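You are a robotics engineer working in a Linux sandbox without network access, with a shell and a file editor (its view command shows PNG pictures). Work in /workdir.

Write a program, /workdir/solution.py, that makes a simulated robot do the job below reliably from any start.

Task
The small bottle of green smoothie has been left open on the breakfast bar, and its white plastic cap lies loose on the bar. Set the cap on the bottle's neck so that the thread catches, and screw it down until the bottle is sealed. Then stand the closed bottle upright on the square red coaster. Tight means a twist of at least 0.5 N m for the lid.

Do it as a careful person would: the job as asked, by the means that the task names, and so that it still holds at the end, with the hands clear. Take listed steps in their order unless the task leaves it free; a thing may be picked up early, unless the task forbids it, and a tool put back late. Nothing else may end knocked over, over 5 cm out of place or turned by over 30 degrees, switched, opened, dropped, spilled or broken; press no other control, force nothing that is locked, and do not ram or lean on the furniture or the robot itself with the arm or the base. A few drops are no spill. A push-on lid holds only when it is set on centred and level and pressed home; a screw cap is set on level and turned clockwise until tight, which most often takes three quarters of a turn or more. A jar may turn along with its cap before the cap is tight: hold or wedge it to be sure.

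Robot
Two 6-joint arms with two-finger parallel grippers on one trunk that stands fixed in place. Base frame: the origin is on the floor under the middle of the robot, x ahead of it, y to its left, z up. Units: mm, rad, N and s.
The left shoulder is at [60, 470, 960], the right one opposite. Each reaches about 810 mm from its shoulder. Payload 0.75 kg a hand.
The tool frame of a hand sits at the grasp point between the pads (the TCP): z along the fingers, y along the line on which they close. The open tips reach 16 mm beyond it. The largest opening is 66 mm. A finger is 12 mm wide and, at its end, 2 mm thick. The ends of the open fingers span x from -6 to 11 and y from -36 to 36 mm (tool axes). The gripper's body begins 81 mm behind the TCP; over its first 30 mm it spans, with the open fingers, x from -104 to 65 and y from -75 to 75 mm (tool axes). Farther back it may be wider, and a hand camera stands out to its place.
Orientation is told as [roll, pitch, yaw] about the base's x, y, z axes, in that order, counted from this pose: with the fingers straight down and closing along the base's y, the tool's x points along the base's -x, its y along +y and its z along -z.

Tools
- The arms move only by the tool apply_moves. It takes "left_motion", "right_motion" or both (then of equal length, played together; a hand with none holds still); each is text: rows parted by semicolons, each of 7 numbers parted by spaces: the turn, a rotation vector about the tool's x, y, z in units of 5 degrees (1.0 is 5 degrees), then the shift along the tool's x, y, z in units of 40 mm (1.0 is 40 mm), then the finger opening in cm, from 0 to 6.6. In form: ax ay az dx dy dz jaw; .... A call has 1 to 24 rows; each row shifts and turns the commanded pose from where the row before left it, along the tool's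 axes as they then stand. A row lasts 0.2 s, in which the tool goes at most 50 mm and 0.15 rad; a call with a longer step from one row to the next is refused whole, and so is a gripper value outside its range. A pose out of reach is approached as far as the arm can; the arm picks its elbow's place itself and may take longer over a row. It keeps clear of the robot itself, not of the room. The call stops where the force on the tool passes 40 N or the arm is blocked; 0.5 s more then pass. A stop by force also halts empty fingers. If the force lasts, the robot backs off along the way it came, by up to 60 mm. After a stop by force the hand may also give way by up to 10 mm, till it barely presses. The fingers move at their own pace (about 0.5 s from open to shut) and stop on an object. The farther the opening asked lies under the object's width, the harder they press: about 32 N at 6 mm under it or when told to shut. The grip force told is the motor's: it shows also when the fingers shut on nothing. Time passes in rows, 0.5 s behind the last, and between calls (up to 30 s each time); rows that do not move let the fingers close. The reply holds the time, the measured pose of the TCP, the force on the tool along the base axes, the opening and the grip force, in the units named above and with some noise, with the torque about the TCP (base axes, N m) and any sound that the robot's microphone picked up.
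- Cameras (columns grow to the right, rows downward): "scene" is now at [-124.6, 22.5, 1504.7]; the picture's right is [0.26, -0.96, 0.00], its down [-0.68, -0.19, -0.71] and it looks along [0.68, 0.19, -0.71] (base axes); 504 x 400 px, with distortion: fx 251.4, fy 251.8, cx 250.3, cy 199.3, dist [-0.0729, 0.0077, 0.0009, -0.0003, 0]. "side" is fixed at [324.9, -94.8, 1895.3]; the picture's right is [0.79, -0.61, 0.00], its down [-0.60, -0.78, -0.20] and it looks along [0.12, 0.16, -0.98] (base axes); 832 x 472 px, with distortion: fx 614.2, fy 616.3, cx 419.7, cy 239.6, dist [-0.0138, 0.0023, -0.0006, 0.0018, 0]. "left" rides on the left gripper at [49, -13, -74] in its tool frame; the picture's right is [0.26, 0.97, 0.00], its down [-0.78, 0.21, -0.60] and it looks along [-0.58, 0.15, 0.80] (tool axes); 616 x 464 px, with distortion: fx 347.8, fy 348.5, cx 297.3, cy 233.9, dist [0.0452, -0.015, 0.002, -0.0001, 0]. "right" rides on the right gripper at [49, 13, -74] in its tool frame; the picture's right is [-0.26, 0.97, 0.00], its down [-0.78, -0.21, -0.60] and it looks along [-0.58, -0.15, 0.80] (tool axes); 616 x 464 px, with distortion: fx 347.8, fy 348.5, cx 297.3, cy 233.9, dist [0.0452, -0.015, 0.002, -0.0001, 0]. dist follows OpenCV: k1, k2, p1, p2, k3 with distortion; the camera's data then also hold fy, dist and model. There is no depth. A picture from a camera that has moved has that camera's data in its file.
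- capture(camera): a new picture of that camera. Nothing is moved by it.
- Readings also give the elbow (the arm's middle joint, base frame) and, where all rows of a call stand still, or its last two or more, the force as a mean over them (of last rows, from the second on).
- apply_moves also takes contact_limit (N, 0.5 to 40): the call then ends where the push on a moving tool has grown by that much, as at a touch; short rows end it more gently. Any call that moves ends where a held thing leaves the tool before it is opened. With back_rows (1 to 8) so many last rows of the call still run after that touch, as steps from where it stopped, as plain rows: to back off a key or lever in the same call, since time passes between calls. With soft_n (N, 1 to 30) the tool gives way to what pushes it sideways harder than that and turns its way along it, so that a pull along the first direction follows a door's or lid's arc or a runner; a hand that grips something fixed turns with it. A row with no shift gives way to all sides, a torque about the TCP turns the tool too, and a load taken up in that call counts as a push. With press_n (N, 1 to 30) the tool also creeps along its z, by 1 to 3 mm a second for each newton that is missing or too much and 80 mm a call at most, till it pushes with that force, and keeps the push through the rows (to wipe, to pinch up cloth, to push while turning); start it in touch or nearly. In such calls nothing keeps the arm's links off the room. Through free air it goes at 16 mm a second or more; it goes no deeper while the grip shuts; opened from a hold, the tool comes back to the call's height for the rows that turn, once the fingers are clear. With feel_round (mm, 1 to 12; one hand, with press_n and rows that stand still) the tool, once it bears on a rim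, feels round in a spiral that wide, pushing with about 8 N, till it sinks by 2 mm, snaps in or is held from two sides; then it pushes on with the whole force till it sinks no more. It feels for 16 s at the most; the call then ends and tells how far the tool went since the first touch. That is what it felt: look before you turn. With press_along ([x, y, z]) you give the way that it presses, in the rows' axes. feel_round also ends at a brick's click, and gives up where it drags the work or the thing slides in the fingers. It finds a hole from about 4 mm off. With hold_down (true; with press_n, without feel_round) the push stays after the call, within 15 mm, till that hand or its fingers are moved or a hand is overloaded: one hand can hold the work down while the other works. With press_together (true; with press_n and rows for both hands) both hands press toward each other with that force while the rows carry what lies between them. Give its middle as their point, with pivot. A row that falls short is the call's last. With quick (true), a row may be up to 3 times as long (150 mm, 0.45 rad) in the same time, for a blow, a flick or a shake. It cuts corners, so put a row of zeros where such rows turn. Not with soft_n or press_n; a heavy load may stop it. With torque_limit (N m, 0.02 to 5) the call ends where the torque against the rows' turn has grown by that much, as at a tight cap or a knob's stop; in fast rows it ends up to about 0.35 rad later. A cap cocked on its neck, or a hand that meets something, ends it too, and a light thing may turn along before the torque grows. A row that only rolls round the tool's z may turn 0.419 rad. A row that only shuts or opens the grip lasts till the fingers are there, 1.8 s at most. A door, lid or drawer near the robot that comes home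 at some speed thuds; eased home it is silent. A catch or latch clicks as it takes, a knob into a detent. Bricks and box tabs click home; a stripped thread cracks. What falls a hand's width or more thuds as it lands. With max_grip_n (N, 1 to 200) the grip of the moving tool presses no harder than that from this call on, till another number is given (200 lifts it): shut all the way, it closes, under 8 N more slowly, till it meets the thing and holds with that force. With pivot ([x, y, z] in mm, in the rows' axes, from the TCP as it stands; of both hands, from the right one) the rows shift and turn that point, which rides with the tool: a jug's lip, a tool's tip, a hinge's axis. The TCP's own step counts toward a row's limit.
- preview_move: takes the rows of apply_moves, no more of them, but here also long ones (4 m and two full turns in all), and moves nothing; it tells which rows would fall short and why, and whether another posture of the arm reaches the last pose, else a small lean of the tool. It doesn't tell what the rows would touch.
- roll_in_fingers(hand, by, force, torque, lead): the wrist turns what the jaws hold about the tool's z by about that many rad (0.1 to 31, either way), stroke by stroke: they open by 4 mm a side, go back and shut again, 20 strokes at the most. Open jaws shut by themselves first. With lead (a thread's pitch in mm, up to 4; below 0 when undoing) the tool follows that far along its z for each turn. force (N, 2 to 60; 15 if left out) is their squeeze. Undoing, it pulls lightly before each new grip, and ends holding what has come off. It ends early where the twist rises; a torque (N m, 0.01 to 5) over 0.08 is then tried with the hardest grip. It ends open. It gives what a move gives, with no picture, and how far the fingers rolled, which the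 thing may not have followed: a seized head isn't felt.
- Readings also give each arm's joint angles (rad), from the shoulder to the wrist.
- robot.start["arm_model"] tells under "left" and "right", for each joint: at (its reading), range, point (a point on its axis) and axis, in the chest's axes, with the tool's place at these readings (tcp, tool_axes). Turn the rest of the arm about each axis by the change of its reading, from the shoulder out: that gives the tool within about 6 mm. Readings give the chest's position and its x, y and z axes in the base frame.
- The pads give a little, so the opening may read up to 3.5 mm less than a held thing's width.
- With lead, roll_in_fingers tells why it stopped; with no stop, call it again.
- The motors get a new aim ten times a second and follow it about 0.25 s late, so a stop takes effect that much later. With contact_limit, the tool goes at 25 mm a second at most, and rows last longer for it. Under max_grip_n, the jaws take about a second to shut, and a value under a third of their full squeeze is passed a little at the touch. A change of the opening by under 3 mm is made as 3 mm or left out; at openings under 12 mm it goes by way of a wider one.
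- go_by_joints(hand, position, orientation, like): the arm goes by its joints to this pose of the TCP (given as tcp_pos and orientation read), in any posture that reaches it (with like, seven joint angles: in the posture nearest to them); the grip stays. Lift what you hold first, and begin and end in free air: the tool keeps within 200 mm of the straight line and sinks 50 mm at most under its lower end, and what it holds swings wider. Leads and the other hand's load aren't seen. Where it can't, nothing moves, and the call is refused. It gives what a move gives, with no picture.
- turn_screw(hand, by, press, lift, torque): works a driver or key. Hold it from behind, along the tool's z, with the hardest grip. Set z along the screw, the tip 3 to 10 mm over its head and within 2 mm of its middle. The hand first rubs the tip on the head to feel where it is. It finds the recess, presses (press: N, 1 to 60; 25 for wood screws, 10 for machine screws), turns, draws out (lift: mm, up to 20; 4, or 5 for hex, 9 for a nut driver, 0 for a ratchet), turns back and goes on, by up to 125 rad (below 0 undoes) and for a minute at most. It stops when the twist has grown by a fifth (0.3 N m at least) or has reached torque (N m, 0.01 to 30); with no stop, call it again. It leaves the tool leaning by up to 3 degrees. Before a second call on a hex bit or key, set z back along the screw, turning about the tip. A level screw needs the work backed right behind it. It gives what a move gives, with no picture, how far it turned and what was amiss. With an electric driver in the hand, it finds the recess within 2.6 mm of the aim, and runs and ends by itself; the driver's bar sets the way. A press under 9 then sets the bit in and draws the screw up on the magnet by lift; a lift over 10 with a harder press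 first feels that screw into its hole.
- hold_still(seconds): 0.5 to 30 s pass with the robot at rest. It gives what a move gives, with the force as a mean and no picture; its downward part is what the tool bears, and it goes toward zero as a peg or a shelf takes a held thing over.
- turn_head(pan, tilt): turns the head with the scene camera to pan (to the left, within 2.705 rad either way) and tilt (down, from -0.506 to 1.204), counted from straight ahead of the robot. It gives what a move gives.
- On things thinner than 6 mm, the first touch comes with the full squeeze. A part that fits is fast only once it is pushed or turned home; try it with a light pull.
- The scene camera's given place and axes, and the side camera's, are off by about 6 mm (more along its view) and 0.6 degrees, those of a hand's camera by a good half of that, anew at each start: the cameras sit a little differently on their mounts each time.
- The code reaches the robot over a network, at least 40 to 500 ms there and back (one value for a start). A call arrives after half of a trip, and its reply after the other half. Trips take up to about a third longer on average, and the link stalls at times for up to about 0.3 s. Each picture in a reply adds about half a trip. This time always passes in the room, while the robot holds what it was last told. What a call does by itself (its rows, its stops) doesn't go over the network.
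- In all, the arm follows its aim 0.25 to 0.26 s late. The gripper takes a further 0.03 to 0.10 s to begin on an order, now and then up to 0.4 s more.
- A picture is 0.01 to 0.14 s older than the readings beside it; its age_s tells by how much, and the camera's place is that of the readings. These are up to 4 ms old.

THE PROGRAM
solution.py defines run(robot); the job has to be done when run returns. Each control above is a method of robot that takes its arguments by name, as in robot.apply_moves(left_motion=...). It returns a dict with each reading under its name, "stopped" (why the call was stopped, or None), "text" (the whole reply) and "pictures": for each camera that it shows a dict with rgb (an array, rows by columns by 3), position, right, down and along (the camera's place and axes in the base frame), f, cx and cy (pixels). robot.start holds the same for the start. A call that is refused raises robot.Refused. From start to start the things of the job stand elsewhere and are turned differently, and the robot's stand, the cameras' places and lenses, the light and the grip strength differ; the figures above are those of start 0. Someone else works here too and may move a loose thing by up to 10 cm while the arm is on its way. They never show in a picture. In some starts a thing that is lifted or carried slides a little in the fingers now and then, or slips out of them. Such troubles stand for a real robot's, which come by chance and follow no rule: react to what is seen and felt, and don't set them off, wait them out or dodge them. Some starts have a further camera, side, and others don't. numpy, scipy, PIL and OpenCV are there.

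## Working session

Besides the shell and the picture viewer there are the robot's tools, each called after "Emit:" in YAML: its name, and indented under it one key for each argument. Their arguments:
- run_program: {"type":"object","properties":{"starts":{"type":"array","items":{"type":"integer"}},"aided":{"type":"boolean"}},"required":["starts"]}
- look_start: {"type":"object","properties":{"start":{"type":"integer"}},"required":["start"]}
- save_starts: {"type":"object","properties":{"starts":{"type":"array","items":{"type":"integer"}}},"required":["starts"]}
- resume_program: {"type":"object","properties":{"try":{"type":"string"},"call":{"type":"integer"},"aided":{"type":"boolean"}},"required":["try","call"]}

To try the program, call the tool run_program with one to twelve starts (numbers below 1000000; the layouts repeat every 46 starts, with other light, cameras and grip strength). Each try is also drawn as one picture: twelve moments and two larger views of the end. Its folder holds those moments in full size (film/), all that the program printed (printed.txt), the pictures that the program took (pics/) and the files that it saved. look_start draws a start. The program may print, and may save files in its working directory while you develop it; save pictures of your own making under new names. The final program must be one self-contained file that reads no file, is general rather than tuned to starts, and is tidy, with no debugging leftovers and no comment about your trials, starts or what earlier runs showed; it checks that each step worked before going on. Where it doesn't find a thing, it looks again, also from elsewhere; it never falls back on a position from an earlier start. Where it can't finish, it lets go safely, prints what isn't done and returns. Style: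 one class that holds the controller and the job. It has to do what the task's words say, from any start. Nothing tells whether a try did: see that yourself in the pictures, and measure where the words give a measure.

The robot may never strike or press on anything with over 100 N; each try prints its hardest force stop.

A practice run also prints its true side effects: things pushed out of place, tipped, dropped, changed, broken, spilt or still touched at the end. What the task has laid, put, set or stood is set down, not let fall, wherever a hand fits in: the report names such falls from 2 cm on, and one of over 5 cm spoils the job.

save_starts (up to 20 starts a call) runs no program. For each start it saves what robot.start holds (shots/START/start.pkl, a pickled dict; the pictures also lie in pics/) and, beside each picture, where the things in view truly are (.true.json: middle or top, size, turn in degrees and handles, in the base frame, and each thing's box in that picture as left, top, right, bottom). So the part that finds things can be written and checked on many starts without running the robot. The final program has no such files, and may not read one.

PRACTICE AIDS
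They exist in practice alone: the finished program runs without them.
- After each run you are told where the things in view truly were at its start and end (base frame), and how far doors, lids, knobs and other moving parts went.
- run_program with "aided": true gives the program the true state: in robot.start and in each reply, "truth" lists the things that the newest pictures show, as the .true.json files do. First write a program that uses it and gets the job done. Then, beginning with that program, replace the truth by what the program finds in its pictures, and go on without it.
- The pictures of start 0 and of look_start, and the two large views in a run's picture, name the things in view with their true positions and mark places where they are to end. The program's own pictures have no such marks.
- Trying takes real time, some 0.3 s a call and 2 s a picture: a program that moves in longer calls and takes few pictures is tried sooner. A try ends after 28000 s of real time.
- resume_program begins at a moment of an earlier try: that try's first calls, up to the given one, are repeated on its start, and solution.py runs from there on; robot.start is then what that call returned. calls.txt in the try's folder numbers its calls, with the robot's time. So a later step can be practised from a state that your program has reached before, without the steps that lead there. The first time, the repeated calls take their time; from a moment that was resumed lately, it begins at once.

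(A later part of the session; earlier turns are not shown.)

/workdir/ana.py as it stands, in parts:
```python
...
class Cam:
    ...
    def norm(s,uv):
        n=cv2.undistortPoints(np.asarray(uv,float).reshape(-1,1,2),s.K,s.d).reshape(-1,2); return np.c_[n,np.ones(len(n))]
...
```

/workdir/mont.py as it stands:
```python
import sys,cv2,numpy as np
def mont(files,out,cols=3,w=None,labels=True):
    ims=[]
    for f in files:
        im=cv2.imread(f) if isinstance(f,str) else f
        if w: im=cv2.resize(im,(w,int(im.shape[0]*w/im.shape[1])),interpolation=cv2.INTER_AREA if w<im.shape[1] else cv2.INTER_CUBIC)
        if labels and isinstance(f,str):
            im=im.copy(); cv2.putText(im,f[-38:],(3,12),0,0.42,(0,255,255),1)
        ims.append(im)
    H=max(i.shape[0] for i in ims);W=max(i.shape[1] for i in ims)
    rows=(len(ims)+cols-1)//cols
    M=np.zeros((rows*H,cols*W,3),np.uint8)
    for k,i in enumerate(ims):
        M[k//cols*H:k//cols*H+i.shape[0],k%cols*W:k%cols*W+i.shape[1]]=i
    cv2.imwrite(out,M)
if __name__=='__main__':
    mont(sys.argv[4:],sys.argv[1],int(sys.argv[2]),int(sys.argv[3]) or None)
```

View /workdir/tmp/m.png

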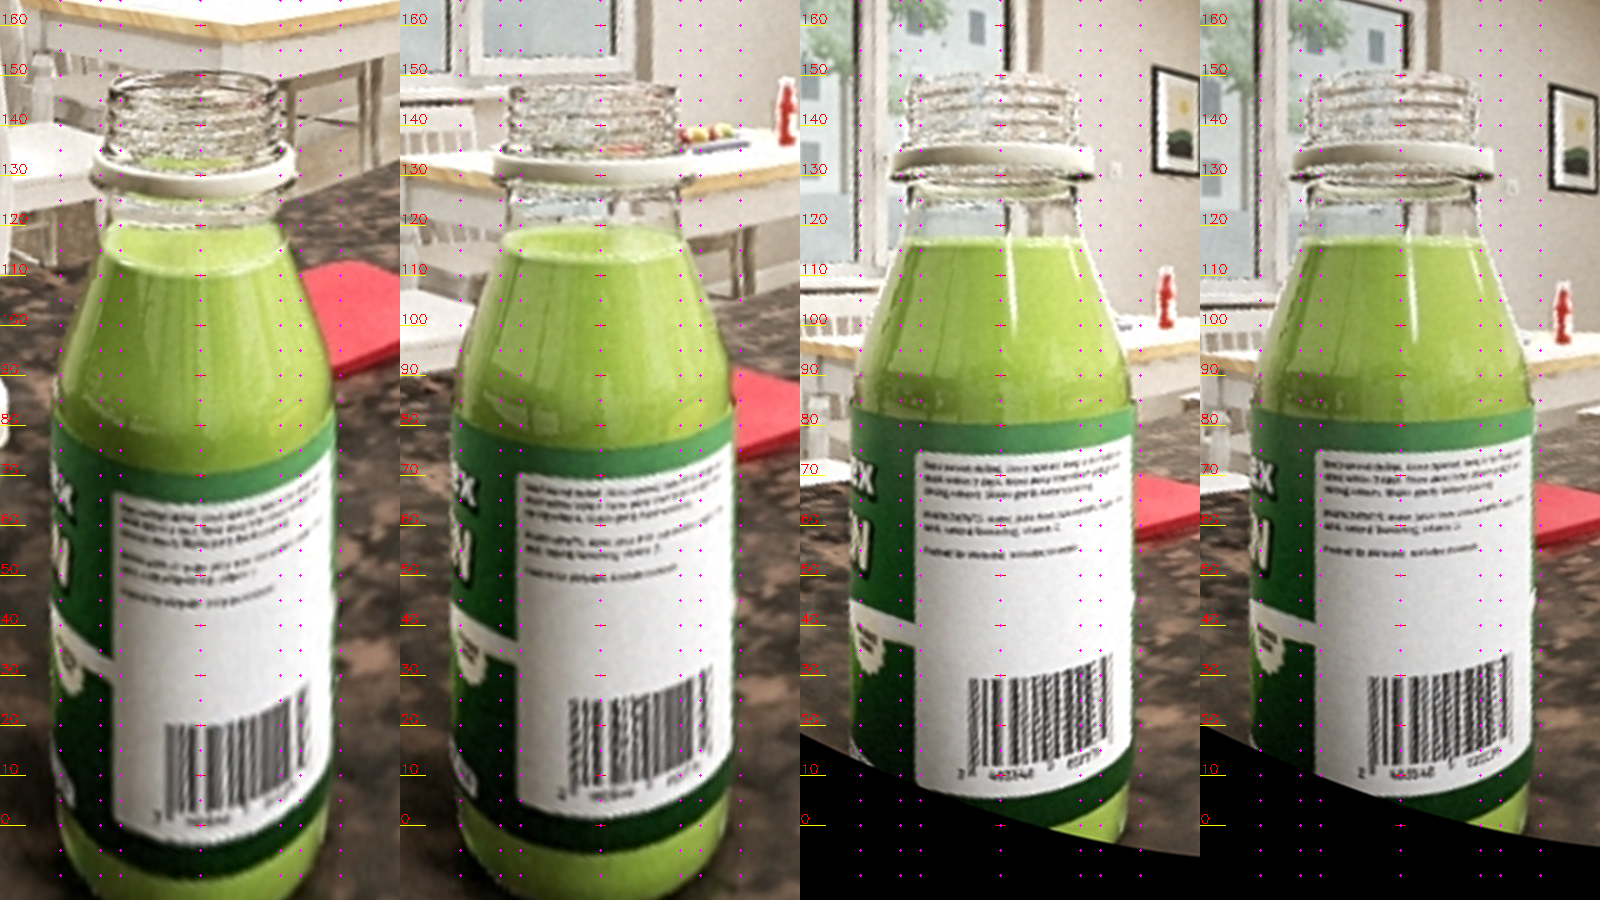

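```bash
mkdir -p /workdir/src; cd /workdir/src; cat > 00_head.py <<'E'
"""Screws the cap onto the smoothie bottle and stands the bottle on the coaster.

The hands calibrate themselves on the pattern of the bar's top. One hand then holds the
bottle from the side while the other sets the cap on and turns it tight.

Lengths are in mm and angles in rad. A pose is [x, y, z, heading, lean, roll]: the fingers
point along the heading, lean is 0 with the fingers straight down, and roll turns the hand
about them.
"""
from types import SimpleNamespace

import cv2
import numpy as np
from scipy import ndimage
from scipy.optimize import least_squares
from scipy.spatial.transform import Rotation

HANDS = ("left", "right")
UP = np.array([0.0, 0.0, 1.0])
FINGERS_DOWN = np.diag([-1.0, 1.0, -1.0])
OPEN = 6.6

# Outlines as (height, radius).
CAP_SHAPE = [(0.0, 20.5), (14.0, 20.5), (15.0, 19.5)]
JUICE_SHAPE = [(84.0, 27.3), (92.0, 26.3), (102.0, 23.5), (110.0, 20.5), (117.0, 17.8)]
RING_SHAPE = [(130.5, 20.0), (134.5, 20.0)]
BOTTLE_HEIGHT = 148.0
BOTTLE_RADIUS = 28.0
COASTER_SIDE = 90.0
COASTER_HEIGHT = 6.0
BAR_HEIGHT = 915.0


def turn(vector):
    return Rotation.from_rotvec(vector).as_matrix()


def turn_of(matrix):
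    return Rotation.from_matrix(matrix).as_rotvec()


def unit(vectors):
    return vectors / np.maximum(np.linalg.norm(vectors, axis=-1, keepdims=True), 1e-9)


def dot(a, b):
    return np.sum(a * b, axis=-1)


def wrap(angle):
    return (angle + np.pi) % (2 * np.pi) - np.pi


def axes_of(pose):
    """The tool's axes, as columns, for one pose or many."""
    angles = np.asarray(pose, float)[..., 3:] * [1, -1, -1]
    return Rotation.from_euler("ZYZ", angles).as_matrix() @ FINGERS_DOWN


def project(view, points):
    """The pixels at which a view shows these points."""
    local = (np.asarray(points, float) - view.place) @ view.axes
    depth = np.maximum(local[..., 2], 1e-3)
    x, y = local[..., 0] / depth, local[..., 1] / depth
    r2 = np.minimum(x * x + y * y, 2.5)
    k1, k2, p1, p2, k3 = view.dist
    gain = 1 + r2 * (k1 + r2 * (k2 + r2 * k3))
    u = x * gain + 2 * p1 * x * y + p2 * (r2 + 2 * x * x)
    v = y * gain + p1 * (r2 + 2 * y * y) + 2 * p2 * x * y
    return np.stack([u * view.lens[0, 0] + view.lens[0, 2], v * view.lens[1, 1] + view.lens[1, 2]], -1)


def rays(view, pixels):
    """The directions of these pixels in the camera's own axes."""
    flat = cv2.undistortPoints(np.asarray(pixels, float).reshape(-1, 1, 2), view.lens, view.dist)
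    return np.c_[flat.reshape(-1, 2), np.ones(len(flat))]


def on_plane(view, pixels, height):
    """Where the rays of these pixels meet a level plane."""
    ways = rays(view, pixels) @ view.axes.T
    return view.place + ways * ((height - view.place[2]) / np.minimum(ways[:, 2], -1e-6))[:, None]


def sample(image, pixels):
    pixels = np.clip(pixels, -9, 9999).astype(np.float32)
    return cv2.remap(image, pixels[..., 0], pixels[..., 1], cv2.INTER_LINEAR)


def solid(shape, foot, axis=UP):
    """Points on a solid of revolution that stands on `foot`."""
    side = unit(np.cross(axis, np.eye(3)[np.argmin(np.abs(axis))]))
    angles = np.linspace(0, 2 * np.pi, 72, endpoint=False)[:, None]
    circle = np.cos(angles) * side + np.sin(angles) * np.cross(axis, side)
    return np.concatenate([foot + height * axis + radius * circle for height, radius in shape])


E
cat > 10_core.py <<'E'
class CapJob:
    def __init__(self, robot):
        self.robot = robot
        self.state = robot.start
        self.random = np.random.default_rng(0)
        self.shoulder, self.links = {}, {}
        for hand in HANDS:
            model = robot.start["arm_model"][hand]
            points = np.array([model["point"][1], model["point"][3], model["point"][5], model["tcp"]])
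            self.shoulder[hand] = points[0] + robot.start["chest position"]
            self.links[hand] = np.linalg.norm(np.diff(points, axis=0), axis=1)
        self.command = {hand: self.reading(hand) for hand in HANDS}
        self.jaw = {hand: OPEN for hand in HANDS}
        self.flaws = {hand: np.zeros(15) for hand in HANDS}
        self.bar = BAR_HEIGHT
        self.views = []
        self.pairs = []

    # ---------------------------------------------------------------- the arms' geometry

    def reading(self, hand):
        angles = self.state[hand + "_orientation"]
        return (np.array(self.state[hand + "_tcp_pos"], float),
                Rotation.from_euler("xyz", angles).as_matrix() @ FINGERS_DOWN)

    def posture(self, hand, place, axes):
        """The elbow-up posture that reaches a tool frame, or each of many."""
        upper, fore, palm = self.links[hand]
        shoulder = self.shoulder[hand]
        fingers = axes[..., 2]
        wrist = place - palm * fingers
        span = np.linalg.norm(wrist - shoulder, axis=-1, keepdims=True)
        along = unit(wrist - shoulder)
        hinge = unit(np.cross(UP, along))
        foot = np.minimum((span ** 2 + upper ** 2 - fore ** 2) / (2 * span), upper)
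        elbow = shoulder + foot * along + np.sqrt(upper ** 2 - foot ** 2) * np.cross(along, hinge)
        forearm = unit(wrist - elbow)
        knuckle = unit(np.cross(forearm, fingers))
        return SimpleNamespace(
            elbow=elbow, wrist=wrist, hinge=hinge, forearm=forearm, knuckle=knuckle,
            slack=upper + fore - span[..., 0],
            twist=np.arctan2(dot(np.cross(hinge, knuckle), forearm), dot(hinge, knuckle)),
            bend=np.arccos(np.clip(dot(forearm, fingers), -1, 1)),
            roll=np.arctan2(dot(np.cross(knuckle, axes[..., 1]), fingers), dot(knuckle, axes[..., 1])))

    def joint_lines(self, hand, place, axes):
        """Each joint's axis and a point on it, from the shoulder out."""
        arm = self.posture(hand, place, axes)
        shoulder = self.shoulder[hand]
        return (np.array([UP, arm.hinge, arm.hinge, arm.forearm, arm.knuckle, axes[:, 2]]),
                np.array([shoulder, shoulder, arm.elbow, arm.wrist, arm.wrist, arm.wrist]))

    @staticmethod
    def distortion(flaws, lines):
        """The turn and shift that take a hand from where it is read to where it is."""
        spin, shift = np.eye(3), flaws[6:9].copy()
        for step, point in zip(turn(lines[0] * flaws[:6, None]), lines[1]):
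            shift += spin @ (point - step @ point)
            spin = spin @ step
        return spin, shift

    def tool(self, hand):
        """The true place and axes of a hand's tool."""
        place, axes = self.reading(hand)
        spin, shift = self.distortion(self.flaws[hand], self.joint_lines(hand, place, axes))
        return spin @ place + shift, spin @ axes

    def as_read(self, hand, place, axes):
        """What the readings tell when the tool truly has this place and these axes."""
        read = place, axes
        for _ in range(6):
            spin, shift = self.distortion(self.flaws[hand], self.joint_lines(hand, *read))
            read = spin.T @ (place - shift), spin.T @ axes
        return read

    # ---------------------------------------------------------------- moving

    def play(self, hand, frames, still=2, **options):
        """Commands a series of tool frames, one row each. Tells why it stopped, if it did."""
        rows = []
        place, axes = self.command[hand]
        for next_place, next_axes in frames:
            rows.append([*turn_of(axes.T @ next_axes) / np.radians(5), *axes.T @ (next_place - place) / 40])
            place, axes = next_place, next_axes
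        rows += [[0.0] * 6] * still
        for first in range(0, len(rows), 24):
            text = ";".join(" ".join(f"{value:.5f}" for value in [*row, self.jaw[hand]])
                            for row in rows[first:first + 24])
            self.state = self.robot.apply_moves(**{hand + "_motion": text}, **options)
            if self.state["stopped"]:
                self.command[hand] = self.reading(hand)
                return self.state["stopped"]
        self.command[hand] = place, axes
        return None

    def steps(self, start, end, step):
        """Tool frames on the straight way between two, no farther apart than a row may go."""
        spin = turn_of(start[1].T @ end[1])
        count = int(max(np.linalg.norm(end[0] - start[0]) / step, np.linalg.norm(spin) / 0.12)) + 1
        return [(start[0] + (end[0] - start[0]) * share, start[1] @ turn(spin * share))
                for share in np.arange(1, count + 1) / count]

    def follow(self, hand, poses, step=35.0):
        """Takes the hand through true poses, without waiting for it to settle on them."""
        frames = [self.command[hand]]
        for pose in poses:
            frames += self.steps(frames[-1], self.as_read(hand, pose[:3], axes_of(pose)), step)
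        return self.play(hand, frames[1:])

    def settle(self, hand, place, axes, within=1.0, tries=8):
        """Leads the command past the joints' friction till the tool is truly there."""
        goal_place, goal_axes = self.as_read(hand, place, axes)
        for _ in range(tries):
            now_place, now_axes = self.reading(hand)
            shift, spin = goal_place - now_place, turn_of(goal_axes @ now_axes.T)
            if np.linalg.norm(shift) < within and np.linalg.norm(spin) < 0.008 * within:
                return True
            lead = np.clip(self.command[hand][0] + shift - goal_place, -22, 22)
            twist = np.clip(turn_of(turn(spin) @ self.command[hand][1] @ goal_axes.T), -0.07, 0.07)
            aim = goal_place + lead, turn(twist) @ goal_axes
            if self.play(hand, self.steps(self.command[hand], aim, 8.0)):
                return False
        return False

    def grip(self, hand, opening, **options):
        self.jaw[hand] = opening
        self.play(hand, [], still=4, **options)
        return self.state[hand + "_opening"]

    # ---------------------------------------------------------------- pictures and calibration

    def look(self, camera, learn=True):
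        """Takes a picture. A hand's picture also refines the calibration."""
        picture = self.robot.capture(camera=camera)["pictures"][camera]
        return self.make_view(camera, picture, learn)

    def make_view(self, camera, picture, learn):
        axes = np.array([picture["right"], picture["down"], picture["along"]], float).T
        view = SimpleNamespace(
            camera=camera, rgb=np.asarray(picture["rgb"], np.float32),
            place=np.array(picture["position"], float), axes=Rotation.from_matrix(axes).as_matrix(),
            lens=np.array([[picture["f"], 0, picture["cx"]],
                           [0, picture.get("fy", picture["f"]), picture["cy"]], [0, 0, 1]], float),
            dist=np.array(picture.get("dist", np.zeros(5)), float))
        if camera in HANDS:
            place, axes = self.reading(camera)
            view.read = view.place, view.axes
            view.read_tool = place, axes
            view.lines = self.joint_lines(camera, place, axes)
            view.place, view.axes = self.camera_pose(view, self.flaws[camera])
            if learn:
                self.learn_from(view)
        return view

    def camera_pose(self, view, flaws):
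        spin, shift = self.distortion(flaws, view.lines)
        place, axes = view.read
        return spin @ (place + axes @ flaws[9:12]) + shift, spin @ axes @ turn(flaws[12:15])

    def stone_marks(self, view):
        """Distinct spots of the bar's pattern, found in the picture as seen from straight above."""
        corner = view.place[:2] + 200 * unit(view.axes[:2, 2]) - 300
        x, y = np.meshgrid(corner[0] + np.arange(600), corner[1] + np.arange(600))
        points = np.stack([x, y, np.full_like(x, self.bar)], -1)
        pixels = project(view, points)
        usable = sample(self.stone(view).astype(np.float32), pixels) > 0.5
        usable &= unit(view.place - points)[..., 2] > 0.25
        shade = cv2.GaussianBlur(np.log(sample(view.rgb[..., 0], pixels) + 8), (0, 0), 1.0)
        shade -= cv2.GaussianBlur(shade, (0, 0), 10)
        shade /= np.sqrt(cv2.GaussianBlur(shade * shade, (0, 0), 12) + 0.004)
        spots, looks = cv2.SIFT_create(1500, contrastThreshold=0.03).detectAndCompute(
            np.clip(128 + 55 * shade, 0, 255).astype(np.uint8),
            cv2.erode(usable.astype(np.uint8), np.ones((11, 11), np.uint8)))
        if len(spots) < 20:
            return None
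        places = np.array([[*(corner + spot.pt), self.bar] for spot in spots])
        offsets = view.place - places
        blur = np.hypot(0.2, 0.3 * dot(offsets, offsets) / (view.lens[0, 0] * offsets[:, 2]))
        return SimpleNamespace(places=places, rays=rays(view, project(view, places)), looks=looks, blur=blur)

    def learn_from(self, view):
        """Pairs the view's marks with those of earlier views and fits the arms' flaws anew."""
        view.marks = marks = self.stone_marks(view)
        if marks is None:
            return
        middle = marks.places.mean(axis=0)
        nearest = sorted(range(len(self.views)),
                         key=lambda index: np.linalg.norm(self.views[index].marks.places.mean(axis=0) - middle))
        found = False
        for index in [index for hand in HANDS for index in [i for i in nearest if self.views[i].camera == hand][:5]]:
            other = self.views[index].marks
            matches = np.array([(best.queryIdx, best.trainIdx)
                                for best, second in cv2.BFMatcher().knnMatch(marks.looks, other.looks, k=2)
                                if best.distance < 0.8 * second.distance], int).reshape(-1, 2)
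            gaps = np.linalg.norm(marks.places[matches[:, 0]] - other.places[matches[:, 1]], axis=1)
            matches = matches[gaps < 120]
            if len(matches) < 15:
                continue
            _, agree = cv2.findHomography(marks.places[matches[:, 0], :2], other.places[matches[:, 1], :2],
                                          cv2.RANSAC, 1.5)
            if agree is None or agree.sum() < 15:
                continue
            mine, theirs = self.random.permutation(matches[agree.ravel() > 0])[:50].T
            self.pairs.append(np.c_[np.full(len(mine), len(self.views)), np.full(len(mine), index),
                                    marks.rays[mine], other.rays[theirs],
                                    np.hypot(marks.blur[mine], other.blur[theirs])])
            found = True
        self.views.append(view)
        if found:
            self.fit_flaws()

    def fit_flaws(self):
        """Fits joint offsets, the arms' and cameras' mounts and the bar's height to all paired marks."""
        pairs = np.concatenate(self.pairs)
        spread = np.r_[np.tile([0.02, 0.01, 0.01, 0.05, 0.05, 0.05, 3, 3, 3, 3, 3, 5, 0.006, 0.006, 0.006], 2), 10]
        centre = np.r_[np.zeros(30), BAR_HEIGHT]

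        def unpack(scaled):
            values = centre + scaled * spread
            return {"left": values[:15], "right": values[15:30]}, values[30]

        def misfit(scaled):
            flaws, bar = unpack(scaled)
            poses = [self.camera_pose(view, flaws[view.camera]) for view in self.views]
            places, axes = np.array([pose[0] for pose in poses]), np.array([pose[1] for pose in poses])
            spots = []
            for index, ways in ((pairs[:, 0].astype(int), pairs[:, 2:5]), (pairs[:, 1].astype(int), pairs[:, 5:8])):
                ways = np.einsum("nij,nj->ni", axes[index], ways)
                spots.append(places[index, :2] + ways[:, :2] * ((bar - places[index, 2]) / ways[:, 2])[:, None])
            gaps = (spots[0] - spots[1]) / pairs[:, 8:]
            gaps /= (1 + dot(gaps, gaps) / 4)[:, None] ** 0.25
            return np.r_[0.3 * gaps.ravel(), scaled]

        guess = (np.r_[self.flaws["left"], self.flaws["right"], self.bar] - centre) / spread
        self.flaws, self.bar = unpack(least_squares(misfit, guess, method="lm", ftol=1e-4, max_nfev=600).x)
        for view in self.views:
            view.place, view.axes = self.camera_pose(view, self.flaws[view.camera])

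    def stone(self, view):
        """Where a picture shows the bar's mottled stone."""
        red, green, blue = cv2.split(cv2.GaussianBlur(view.rgb, (0, 0), 1.0))
        dull = (np.maximum(np.maximum(red, green), blue) < 200) & (green < 1.25 * red + 12) & (red < 2 * green + 10)
        return dull & ~self.finger_mask(view)

    def finger_mask(self, view):
        mask = np.zeros(view.rgb.shape[:2], np.uint8)
        if view.camera in HANDS:
            eye = SimpleNamespace(place=view.read[0], axes=view.read[1], lens=view.lens, dist=view.dist)
            place, axes = view.read_tool
            for side in (-1, 1):
                corners = np.array([(x, side * y, z) for z, xs, ys in ((20, (-10, 14), (28, 40)), (-35, (-20, 26), (28, 60)), (-60,(-25,30),(28,60)))
                                    for x in xs for y in ys])
                pixels = np.clip(project(eye, place + corners @ axes.T), -3000, 3000)
                cv2.fillConvexPoly(mask, cv2.convexHull(pixels.astype(np.int32)), 1)
        return mask > 0

E
cd ..; cat > lib.py <<'E'
import glob,pickle,sys,time
src=''.join(open(f).read() for f in sorted(glob.glob('/workdir/src/*.py')))
exec(compile(src,'merged','exec'))
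np.set_printoptions(precision=2,suppress=True,linewidth=190)
class Fake:
    Refused=Exception
    def __init__(s,n): s.start=pickle.load(open(f'/workdir/shots/{n}/start.pkl','rb'))
E
cat > t1.py <<'E'
from lib import *
log=pickle.load(open('runs/005_start0/log.pkl','rb'))
j=CapJob(Fake(0)); print(j.links)
ims=[]
for e in log:
    if e['cam'] in HANDS and e['tag']!='jaw':
        j.state=e['read']; t=time.time(); v=j.make_view(e['cam'],e['pic'],True); h=e['cam']
        a=j.posture(h,*j.reading(h)); f=j.flaws[h]
        print(h,'%.1fs'%(time.time()-t),len(j.pairs),np.array([a.twist,a.bend,a.roll]),np.array(e['read'][h+'_joint angles'][4:]),np.degrees(f[:6]),f[6:12],np.degrees(f[12:]),'%.1f'%j.bar)
        im=e['pic']['rgb'][...,::-1].copy(); im[~j.stone(v)]//=2; im[j.finger_mask(v),0]=128; ims.append(im)
from mont import mont
mont([ims[k] for k in(0,4,12,15,18,20)],'tmp/m.png',3)
E
python3 t1.py
```

```text
{'left': array([305.9 , 299.97, 199.72]), 'right': array([305.87, 299.96, 199.71])}
left 0.3s 0 [-0.01  1.72 -0.78] [0.01 1.73 0.78] [0. 0. 0. 0. 0. 0.] [0. 0. 0. 0. 0. 0.] [0. 0. 0.] 915.0
left 0.2s 1 [-0.01  1.76 -0.27] [0.01 1.76 0.26] [-0.   -0.03 -0.13  2.52 -1.76  3.99] [ 0.    0.    0.15  0.03 -1.86 -4.68] [ 0.07 -0.03  0.05] 913.3
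left 0.2s 3 [-0.01  1.6  -0.18] [0.01 1.6  0.18] [-0.    0.03 -0.1   2.99 -1.78  3.63] [ 0.    0.   -0.   -0.41 -2.41 -5.31] [0.12 0.01 0.08] 915.0
left 0.2s 6 [-0.01  1.56  0.01] [ 0.01  1.56 -0.01] [ 0.   -0.02  0.01  2.92 -1.85  3.73] [ 0.    0.    0.06 -0.55 -2.34 -5.16] [0.11 0.01 0.08] 914.4
left 0.2s 10 [-0.01  1.65 -0.01] [0.01 1.65 0.01] [ 0.    0.07  0.08  2.93 -1.94  3.52] [ 0.    0.    0.14 -0.42 -2.8  -5.53] [0.08 0.03 0.09] 913.4
left 0.2s 15 [-0.01  1.67  0.51] [ 0.01  1.67 -0.51] [ 0.    0.04 -0.01  2.9  -1.78  3.53] [ 0.    0.    0.08 -0.72 -3.34 -5.55] [0.   0.04 0.1 ] 914.1
left 0.2s 20 [-0.01  1.67 -0.53] [0.01 1.67 0.53] [ 0.    0.07 -0.02  2.91 -1.77  3.57] [ 0.    0.    0.15 -0.52 -3.52 -5.24] [-0.    0.03  0.09] 913.4
left 0.2s 25 [-0.01  1.68 -1.22] [0.01 1.68 1.22] [-0.    0.05  0.03  2.91 -1.75  3.53] [ 0.    0.    0.17 -0.18 -4.13 -5.33] [-0.09  0.01  0.07] 913.1
left 0.2s 30 [-0.    1.71 -0.05] [0.   1.71 0.04] [-0.    0.05  0.02  2.9  -1.73  3.53] [ 0.    0.    0.19 -0.18 -4.34 -5.08] [-0.1   0.01  0.07] 912.8
left 0.2s 35 [ 0.03  1.2  -0.09] [-0.03  1.2   0.09] [-0.    0.03  0.02  2.91 -1.73  3.55] [ 0.    0.   -0.06 -0.23 -2.66 -7.27] [-0.1   0.02  0.08] 915.6
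left 0.2s 40 [ 0.06  0.65 -0.1 ] [-0.06  0.65  0.09] [ 0.    0.02  0.01  2.91 -1.74  3.56] [ 0.    0.   -0.09 -0.26 -2.48 -7.41] [-0.09  0.03  0.08] 916.0
left 0.3s 45 [ 0.33  0.77 -0.53] [-0.33  0.77  0.52] [ 0.    0.    0.04  2.94 -1.79  3.58] [ 0.    0.   -0.12 -0.29 -2.28 -7.66] [-0.07  0.04  0.09] 916.3
left 0.2s 50 [ 1.33  0.34 -1.53] [-1.33  0.35  1.52] [ 0.    0.01 -0.02  2.94 -1.72  3.6 ] [ 0.    0.   -0.14 -0.26 -2.29 -7.7 ] [-0.09  0.04  0.08] 916.6
left 0.1s 50 [ 2.18  0.45 -2.38] [-2.17  0.45  2.37] [ 0.    0.01 -0.02  2.94 -1.72  3.6 ] [ 0.    0.   -0.14 -0.26 -2.29 -7.7 ] [-0.09  0.04  0.08] 916.6
left 0.2s 54 [-0.    1.72 -0.78] [0.01 1.72 0.78] [ 0.    0.01 -0.02  2.94 -1.72  3.6 ] [ 0.    0.   -0.14 -0.29 -2.28 -7.7 ] [-0.08  0.04  0.09] 916.6
right 0.7s 59 [0.01 1.84 0.43] [0.01 1.84 0.43] [-0.59  0.14  0.01 -0.71  0.33  2.4 ] [0.71 0.39 0.22 0.36 0.72 0.7 ] [ 0.02 -0.03  0.02] 916.4
right 0.3s 65 [0.   1.69 0.09] [0.01 1.69 0.09] [-0.32 -0.06 -0.12 -0.56  0.76  2.71] [ 0.61  0.47  0.25 -0.65  1.93  3.28] [-0.07 -0.08 -0.  ] 916.4
right 0.3s 72 [-0.01  1.17  0.05] [-0.01  1.17  0.04] [-0.01 -0.04 -0.03 -0.61  0.47  3.18] [ 0.53 -0.13 -0.11 -1.23  1.96  2.91] [ 0.   -0.13 -0.02] 916.9
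right 0.3s 80 [-0.06  0.67  0.1 ] [-0.07  0.67  0.11] [-0.14 -0.28  0.21 -0.56  0.39  3.1 ] [ 0.61  0.15  0.02 -0.62  1.08  4.52] [ 0.   -0.14 -0.05] 916.5
right 0.4s 89 [-0.23  0.07  0.24] [-0.23  0.07  0.23] [ 0.01  0.21  0.26 -0.63 -0.09  3.18] [ 0.5   0.64  1.74 -2.64  0.69  4.34] [-0.06 -0.18 -0.06] 915.0
right 0.4s 99 [-0.26  0.03  0.27] [-0.27  0.03  0.28] [ 0.02  0.48  0.31 -0.63 -0.33  3.12] [ 0.46  1.14  2.63 -3.67  0.56  4.39] [-0.15 -0.21 -0.05] 914.1
right 0.4s 109 [-0.29  0.02  0.3 ] [-0.27  0.03  0.28] [ 0.01  0.55  0.3  -0.63 -0.37  3.08] [ 0.45  1.37  2.77 -3.92  0.52  4.39] [-0.18 -0.21 -0.04] 914.0
```

View /workdir/tmp/m.png

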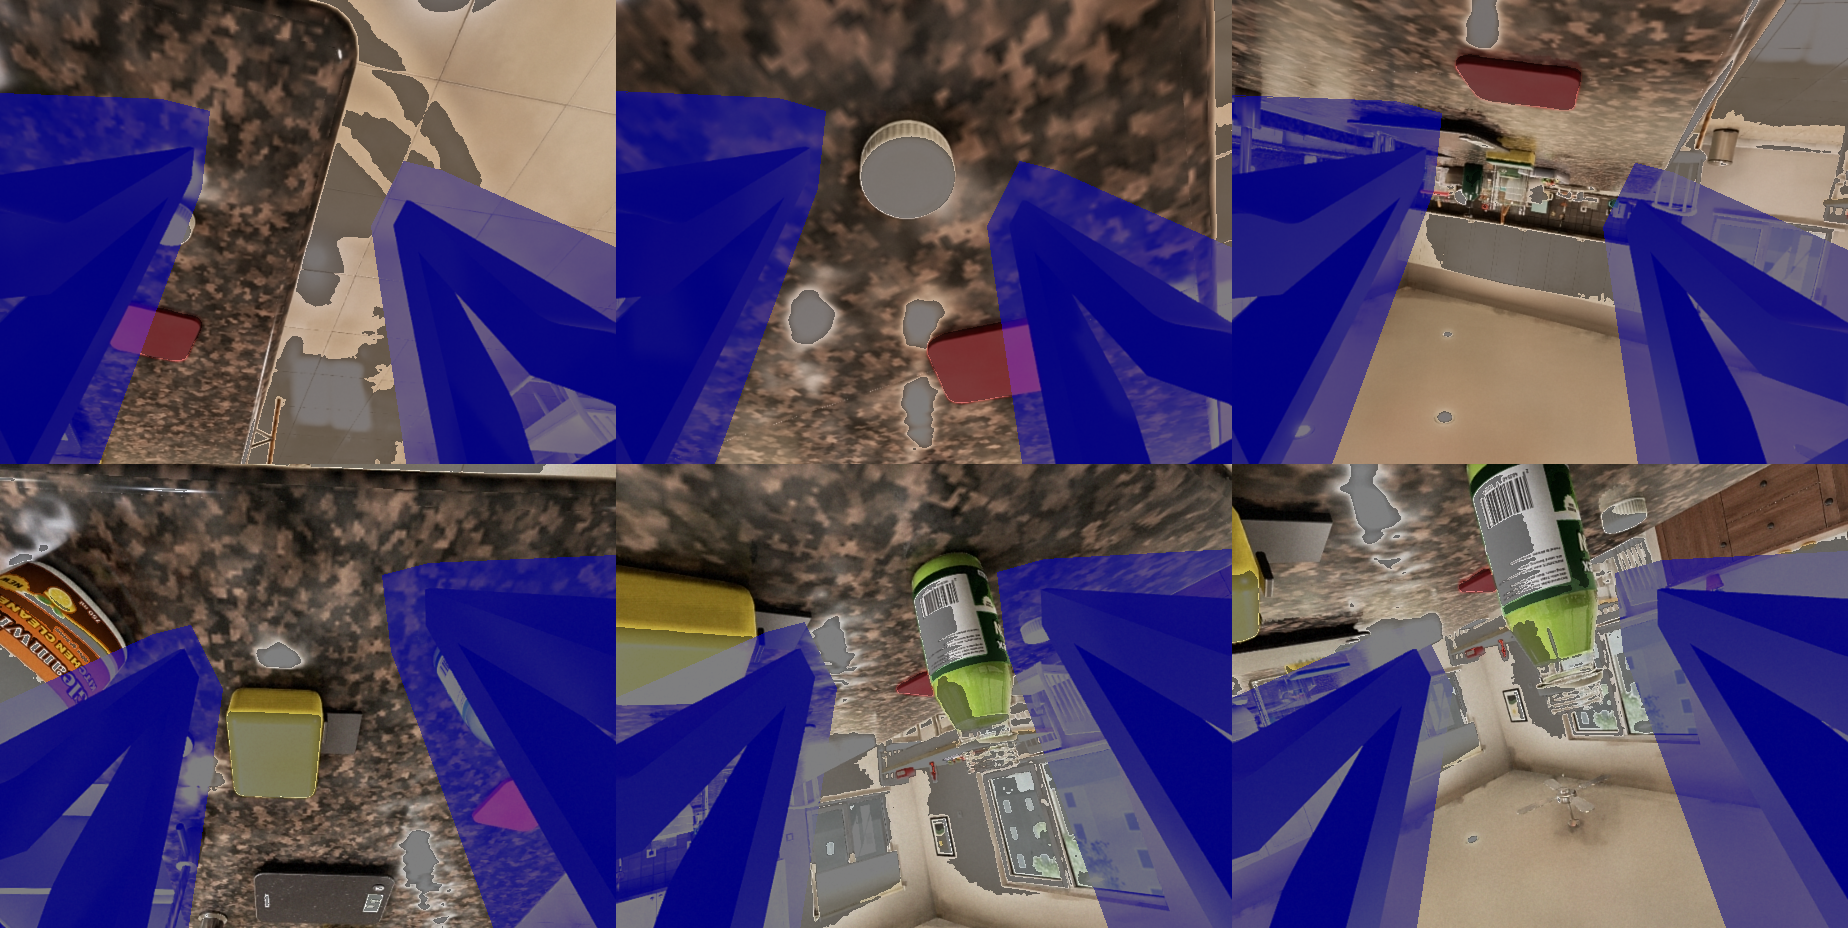

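```bash
cd /workdir; cat > t2.py <<'E'
from lib import *
import json
from mont import mont
crops=[]
for n in range(30):
    F=Fake(n); j=CapJob(F); row=[]
    v=j.make_view('scene',F.start['pictures']['scene'],False)
    th={}
    for f in glob.glob(f'shots/{n}/pics/*.true.json'):
        for t in json.load(open(f))['things']: th[t['name']]=t
    pts={}
    pts['bottle']=np.array(th['smoothie bottle']['centre'])+[-5,0,22]; pts['coaster']=np.array(th['coaster']['centre'],float)
    if 'lid' in th: pts['lid']=np.array(th['lid']['centre'],float)
    if 'disposer button' in th: pts['disp']=np.array(th['disposer button']['centre'],float)
    for k in('bottle','coaster','lid','disp'):
        if k in pts:
            u=np.round(project(v,pts[k])).astype(int); c=cv2.getRectSubPix(v.rgb,(36,36),tuple(map(float,u)))
        else: c=np.zeros((36,36,3),np.float32)
        row.append(cv2.resize(c[...,::-1].astype(np.uint8),None,fx=3,fy=3,interpolation=cv2.INTER_NEAREST))
    crops.append(np.hstack(row))
mont(crops,'tmp/m.png',4)
mont([f'shots/{n}/pics/000_{c}.png' for n,c in[(1,'left'),(2,'right'),(3,'right'),(5,'left'),(7,'left'),(8,'right'),(10,'left'),(10,'right'),(12,'right'),(15,'left'),(16,'right'),(22,'left')]],'tmp/m2.png',4,440)
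E
python3 t2.py
```

```text
(no output)
```

View /workdir/tmp/m.png

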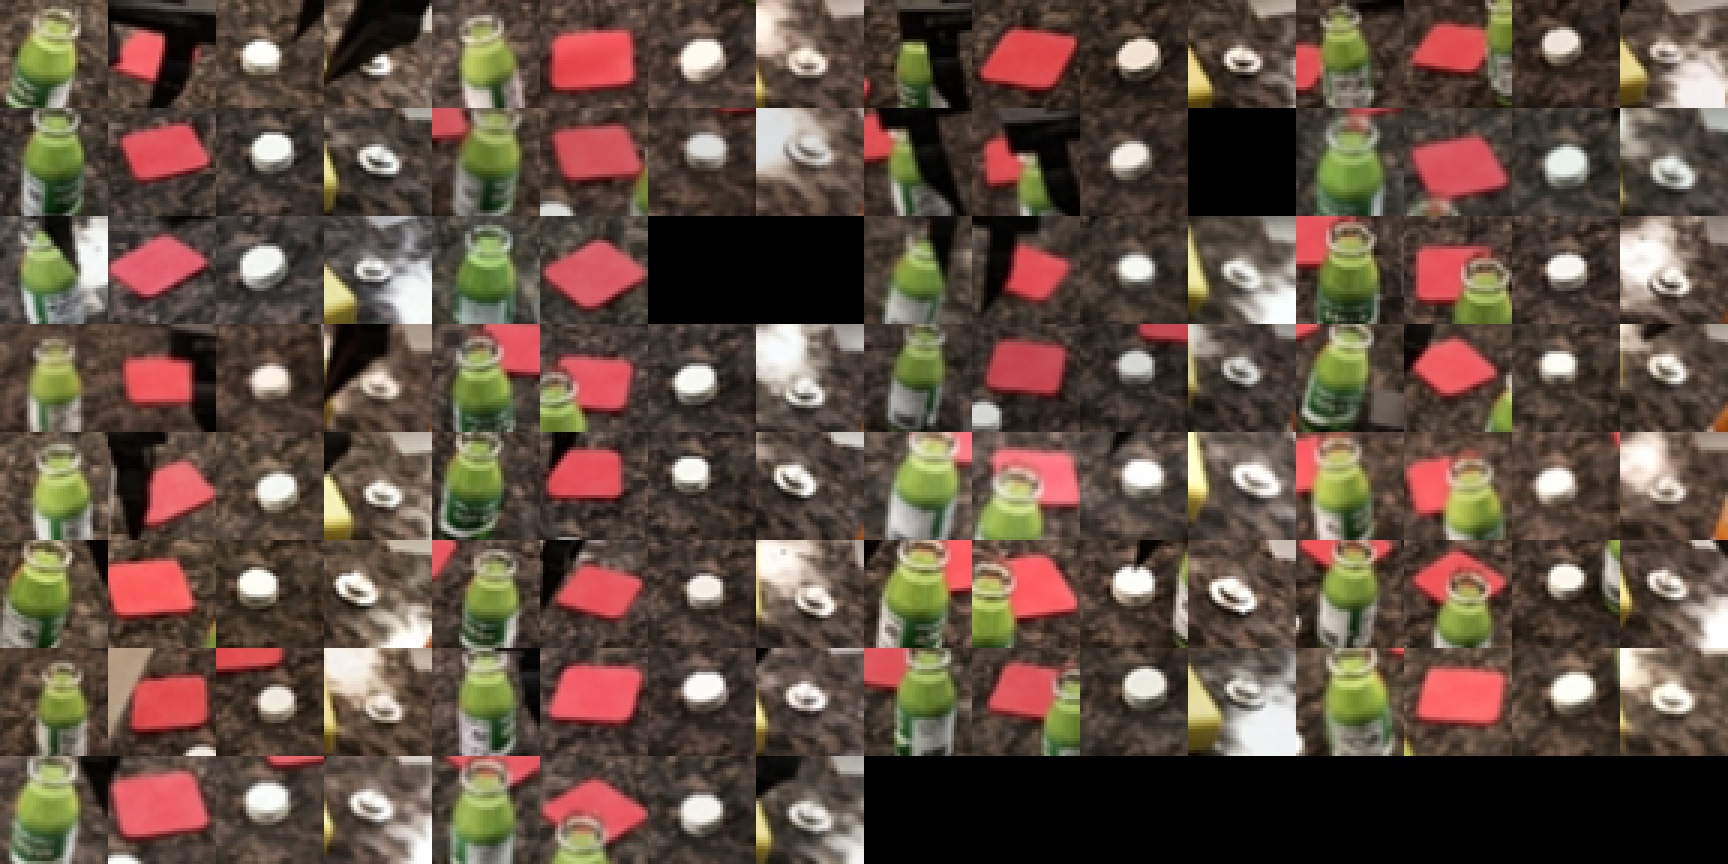

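View /workdir/tmp/m2.png

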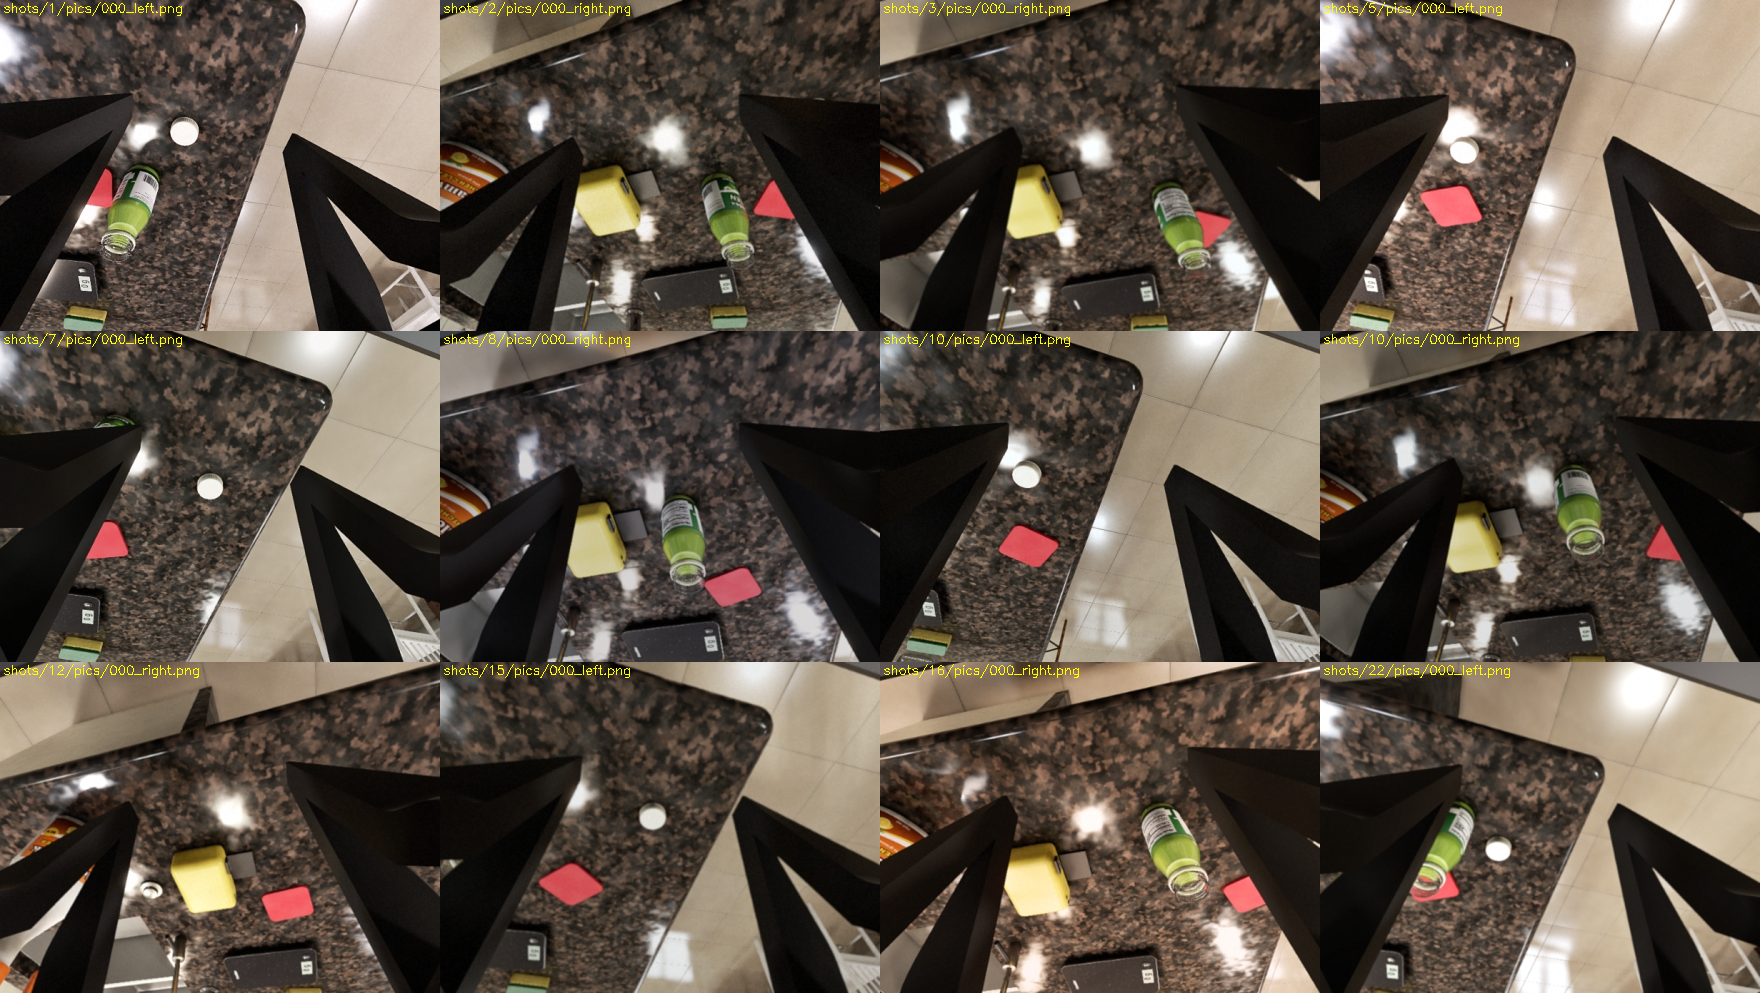

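```bash
cd /workdir; python3 - <<'E'
s=open('src/10_core.py').read()
i=s.index('    def stone(self')
s=s[:i]
s=s.replace("            view.read_tool = place, axes\n","            view.fingers = self.finger_mask(view, place, axes)\n")
s=s.replace("            dist=np.array(picture.get(\"dist\", np.zeros(5)), float))\n","            dist=np.array(picture.get(\"dist\", np.zeros(5)), float),\n            fingers=np.zeros(picture[\"rgb\"].shape[:2], bool))\n")
s+='''    def finger_mask(self, view, place, axes):
        """Where a hand's own fingers may be in its picture."""
        mask = np.zeros(view.rgb.shape[:2], np.uint8)
        half = self.state[view.camera + "_opening"] / 2
        for side in (-1, 1):
            corners = np.array([(x, side * (half + y), z)
                                for z, xs, ys in ((19, (-9, 12), (-4, 7)), (-35, (-20, 24), (-5, 27)),
                                                  (-60, (-25, 30), (-5, 27)))
                                for x in xs for y in ys])
            pixels = np.clip(project(view, place + corners @ axes.T), -3000, 3000)
            cv2.fillConvexPoly(mask, cv2.convexHull(pixels.astype(np.int32)), 1)
        return mask > 0

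    def stone(self, view):
        """Where a picture shows the bar's mottled stone."""
        red, green, blue = cv2.split(cv2.GaussianBlur(view.rgb, (0, 0), 1.0))
        dull = (np.maximum(np.maximum(red, green), blue) < 170) & (green < 1.1 * red + 10) & (red < 2 * green + 10)
        dull &= green < 1.5 * blue + 12
        return dull & ~view.fingers

'''
open('src/10_core.py','w').write(s)
E
cat > src/20_see.py <<'E'
    # ---------------------------------------------------------------- finding things

    @staticmethod
    def whiteness(view):
        return view.rgb.min(axis=2) / 255

    @staticmethod
    def limeness(view):
        red, green, blue = cv2.split(view.rgb)
        lime = np.minimum(green - blue, np.minimum(5 * (green - 1.02 * red), 4 * (red - 0.55 * green)))
        return np.clip(lime / (green + 25), 0, 0.5) * 2

    @staticmethod
    def redness(view):
        red, green, blue = cv2.split(view.rgb)
        return np.clip(np.minimum(red - 1.35 * green, 4 * (blue - 0.6 * green)) / (red + 25), 0, 0.4) * 2.5

    def fit_outline(self, view, shade, shape, guess, spread, reaches=(10, 5, 2.5)):
        """Fits a convex shape to the edges round a bright area of `shade`.

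        Returns the shape's parameters and the share of its outline that lies on an edge.
        """
        shade = cv2.GaussianBlur(shade.astype(np.float32), (0, 0), 0.8)
        height, width = shade.shape
        values, share = np.array(guess, float), 0.0
        for reach in reaches:
            pixels = project(view, shape(values))
            hull = cv2.convexHull(pixels.astype(np.float32), returnPoints=False).ravel()
            after = np.roll(hull, -1)
            walked = np.r_[0, np.cumsum(np.linalg.norm(pixels[after] - pixels[hull], axis=1))]
            stops = np.interp(np.linspace(0, walked[-1], 120, endpoint=False), walked, np.arange(len(walked)))
            first, second, part = hull[stops.astype(int)], after[stops.astype(int)], (stops % 1)[:, None]
            spots = pixels[first] * (1 - part) + pixels[second] * part
            normals = unit((pixels[second] - pixels[first])[:, ::-1] * [1, -1])
            normals *= np.sign(dot(normals, spots - spots.mean(axis=0)))[:, None]
            offsets = np.arange(-reach - 1.5, reach + 1.6, 0.25)
            profiles = sample(shade, spots[:, None] + offsets[:, None] * normals[:, None])
            drops = profiles[:, :-12] - profiles[:, 12:]
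            best = np.argmax(drops * (1 - 0.3 * (offsets[6:-6] / reach) ** 2), axis=1)
            clear = (spots.min(axis=1) > reach) & (spots < [width - reach, height - reach]).all(axis=1)
            clear &= sample(view.fingers.astype(np.float32), spots[None])[0] < 0.5
            used = clear & (drops.max(axis=1) > 0.08)
            if used.sum() < 15:
                return values, 0.0
            edges = dot(spots, normals) + offsets[6:-6][best]

            def gaps(trial):
                moved = project(view, shape(trial))
                return (dot(moved[first] * (1 - part) + moved[second] * part, normals) - edges)[used]

            values = least_squares(lambda trial: np.r_[gaps(trial), 3 * (trial - guess) / spread], values,
                                   loss="cauchy", f_scale=reach / 4, x_scale=spread).x
            share = np.sum(np.abs(gaps(values)) < 1.5) / 120
            view.dbg = (spots + normals * offsets[6:-6][best][:, None])[used], project(view, shape(values))
        return values, share

E
cat > build.sh <<'E'
#!/bin/bash
cd /workdir; cat src/*.py $1 > solution.py; python3 -m py_compile solution.py
E
chmod +x build.sh
cat > dev.py <<'E'

import pickle
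np.set_printoptions(precision=2,suppress=True,linewidth=190)
class Dev(CapJob):
    def __init__(s,robot): s.log=[]; s.nd=0; super().__init__(robot)
    def make_view(s,camera,picture,learn):
        s.log.append(dict(cam=camera,pic=picture,learn=learn,read={k:v for k,v in s.state.items() if k not in('pictures','text')}))
        return super().make_view(camera,picture,learn)
    def save(s):
        pickle.dump(s.log,open('log.pkl','wb')); pickle.dump((s.flaws,s.bar,s.command,s.jaw),open('cal.pkl','wb'))
    def rep(s,h,tag=''):
        p,R=s.tool(h); st=s.state
        print('%5.1f'%st['time_s'],tag,h,p,'z',R[:,2],'lead',s.command[h][0]-s.reading(h)[0],'F',st[h+'_contact_force'],'M',st[h+'_moment'],'open',st[h+'_opening'],st[h+'_gripper_force'],st['stopped'] or '')
    def draw(s,v,name):
        im=cv2.resize(v.rgb[...,::-1].astype(np.uint8),None,fx=2,fy=2,interpolation=cv2.INTER_CUBIC)
        if hasattr(v,'dbg'):
            cv2.polylines(im,[cv2.convexHull(np.round((v.dbg[1]*2+.5)*16).astype(np.int32))],True,(255,0,255),1,shift=4)
            for p in v.dbg[0]: cv2.circle(im,tuple(np.round(p*2+.5).astype(int)),1,(0,0,255),-1)
        s.nd+=1; cv2.imwrite('d%02d_%s.png'%(s.nd,name),im)
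    def go(s,h,pose,within=None):
        pose=np.r_[pose[:3],np.radians(pose[3:])]; s.follow(h,[pose])
        if within: return s.settle(h,pose[:3],axes_of(pose),within)
    def creep(s,h,a,b,step=6,within=1.2):
        n=int(np.ceil(np.linalg.norm(np.subtract(b,a)[:3])/step))
        for k in range(1,n+1):
            p=np.array(a)+(np.subtract(b,a))*k/n; t0=s.state['time_s']; ok=s.settle(h,p[:3],axes_of(np.r_[p[:3],np.radians(p[3:])]),within,3 if k<n else 8); s.rep(h,'creep %s %s'%(ok,s.tool(h)[0]-p[:3]))
E
cat > exp.py <<'E'
def run(robot):
    j=Dev(robot)
    try: job(j)
    finally: j.save()
def job(j):
    j.go('right',[250,-300,1150,40,10,0])
    for p in ([350,170,1110,-45,5,0],[370,160,1100,-45,10,50],[370,130,1110,-45,10,-50],[400,140,1100,-15,35,0]):
        j.go('left',p); j.look('left')
    j.go('left',[330,280,1120,-30,10,0])
    for p in ([330,-170,1110,45,5,0],[350,-150,1100,45,10,50],[340,-140,1110,45,10,-50],[380,-150,1100,70,35,0]):
        j.go('right',p); v=j.look('right')
    for h in HANDS: print(h,np.degrees(j.flaws[h][:6]),j.flaws[h][6:12],np.degrees(j.flaws[h][12:]),j.bar)
    b=np.array([438.,-52])
    def bottle(v,b):
        b,sh=j.fit_outline(v,j.limeness(v),lambda x:solid(JUICE_SHAPE,np.r_[x,j.bar]),b,np.array([10,10.]),(16,8,4,2.5)); print('bottle',b,sh); j.draw(v,'bottle'); return b
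    b=bottle(v,b)
    hd=np.radians(75); u=np.array([np.cos(hd),np.sin(hd)])
    j.go('right',[*(b-100*u),j.bar+110,75,55,0]); v=j.look('right'); b=bottle(v,b)
    j.go('right',[*(b-60*u),j.bar+62,75,73,0],1.5); j.rep('right'); v=j.look('right',False); b=bottle(v,b)
    j.creep('right',[*(b-60*u),j.bar+62,75,73,0],[*b,j.bar+62,75,73,0],10)
    v=j.look('right',False); bottle(v,b)
    j.grip('right',0); j.rep('right','grip'); v=j.look('right',False); bottle(v,b)
    j.go('right',[*b,j.bar+85,75,73,0],2); j.rep('right','lift');v=j.look('right',False); bottle(v,b)
    w=np.array([370,110.])
    j.go('right',[*w,j.bar+85,90,73,0],2); j.rep('right','carried')
    j.creep('right',[*w,j.bar+85,90,73,0],[*w,j.bar+61,90,73,0],6)
    v=j.look('right',False); bottle(v,w); j.look('side'); j.look('scene')
E
cat dev.py exp.py > tmp/x.py; ./build.sh tmp/x.py
```

```text
(no output)
```

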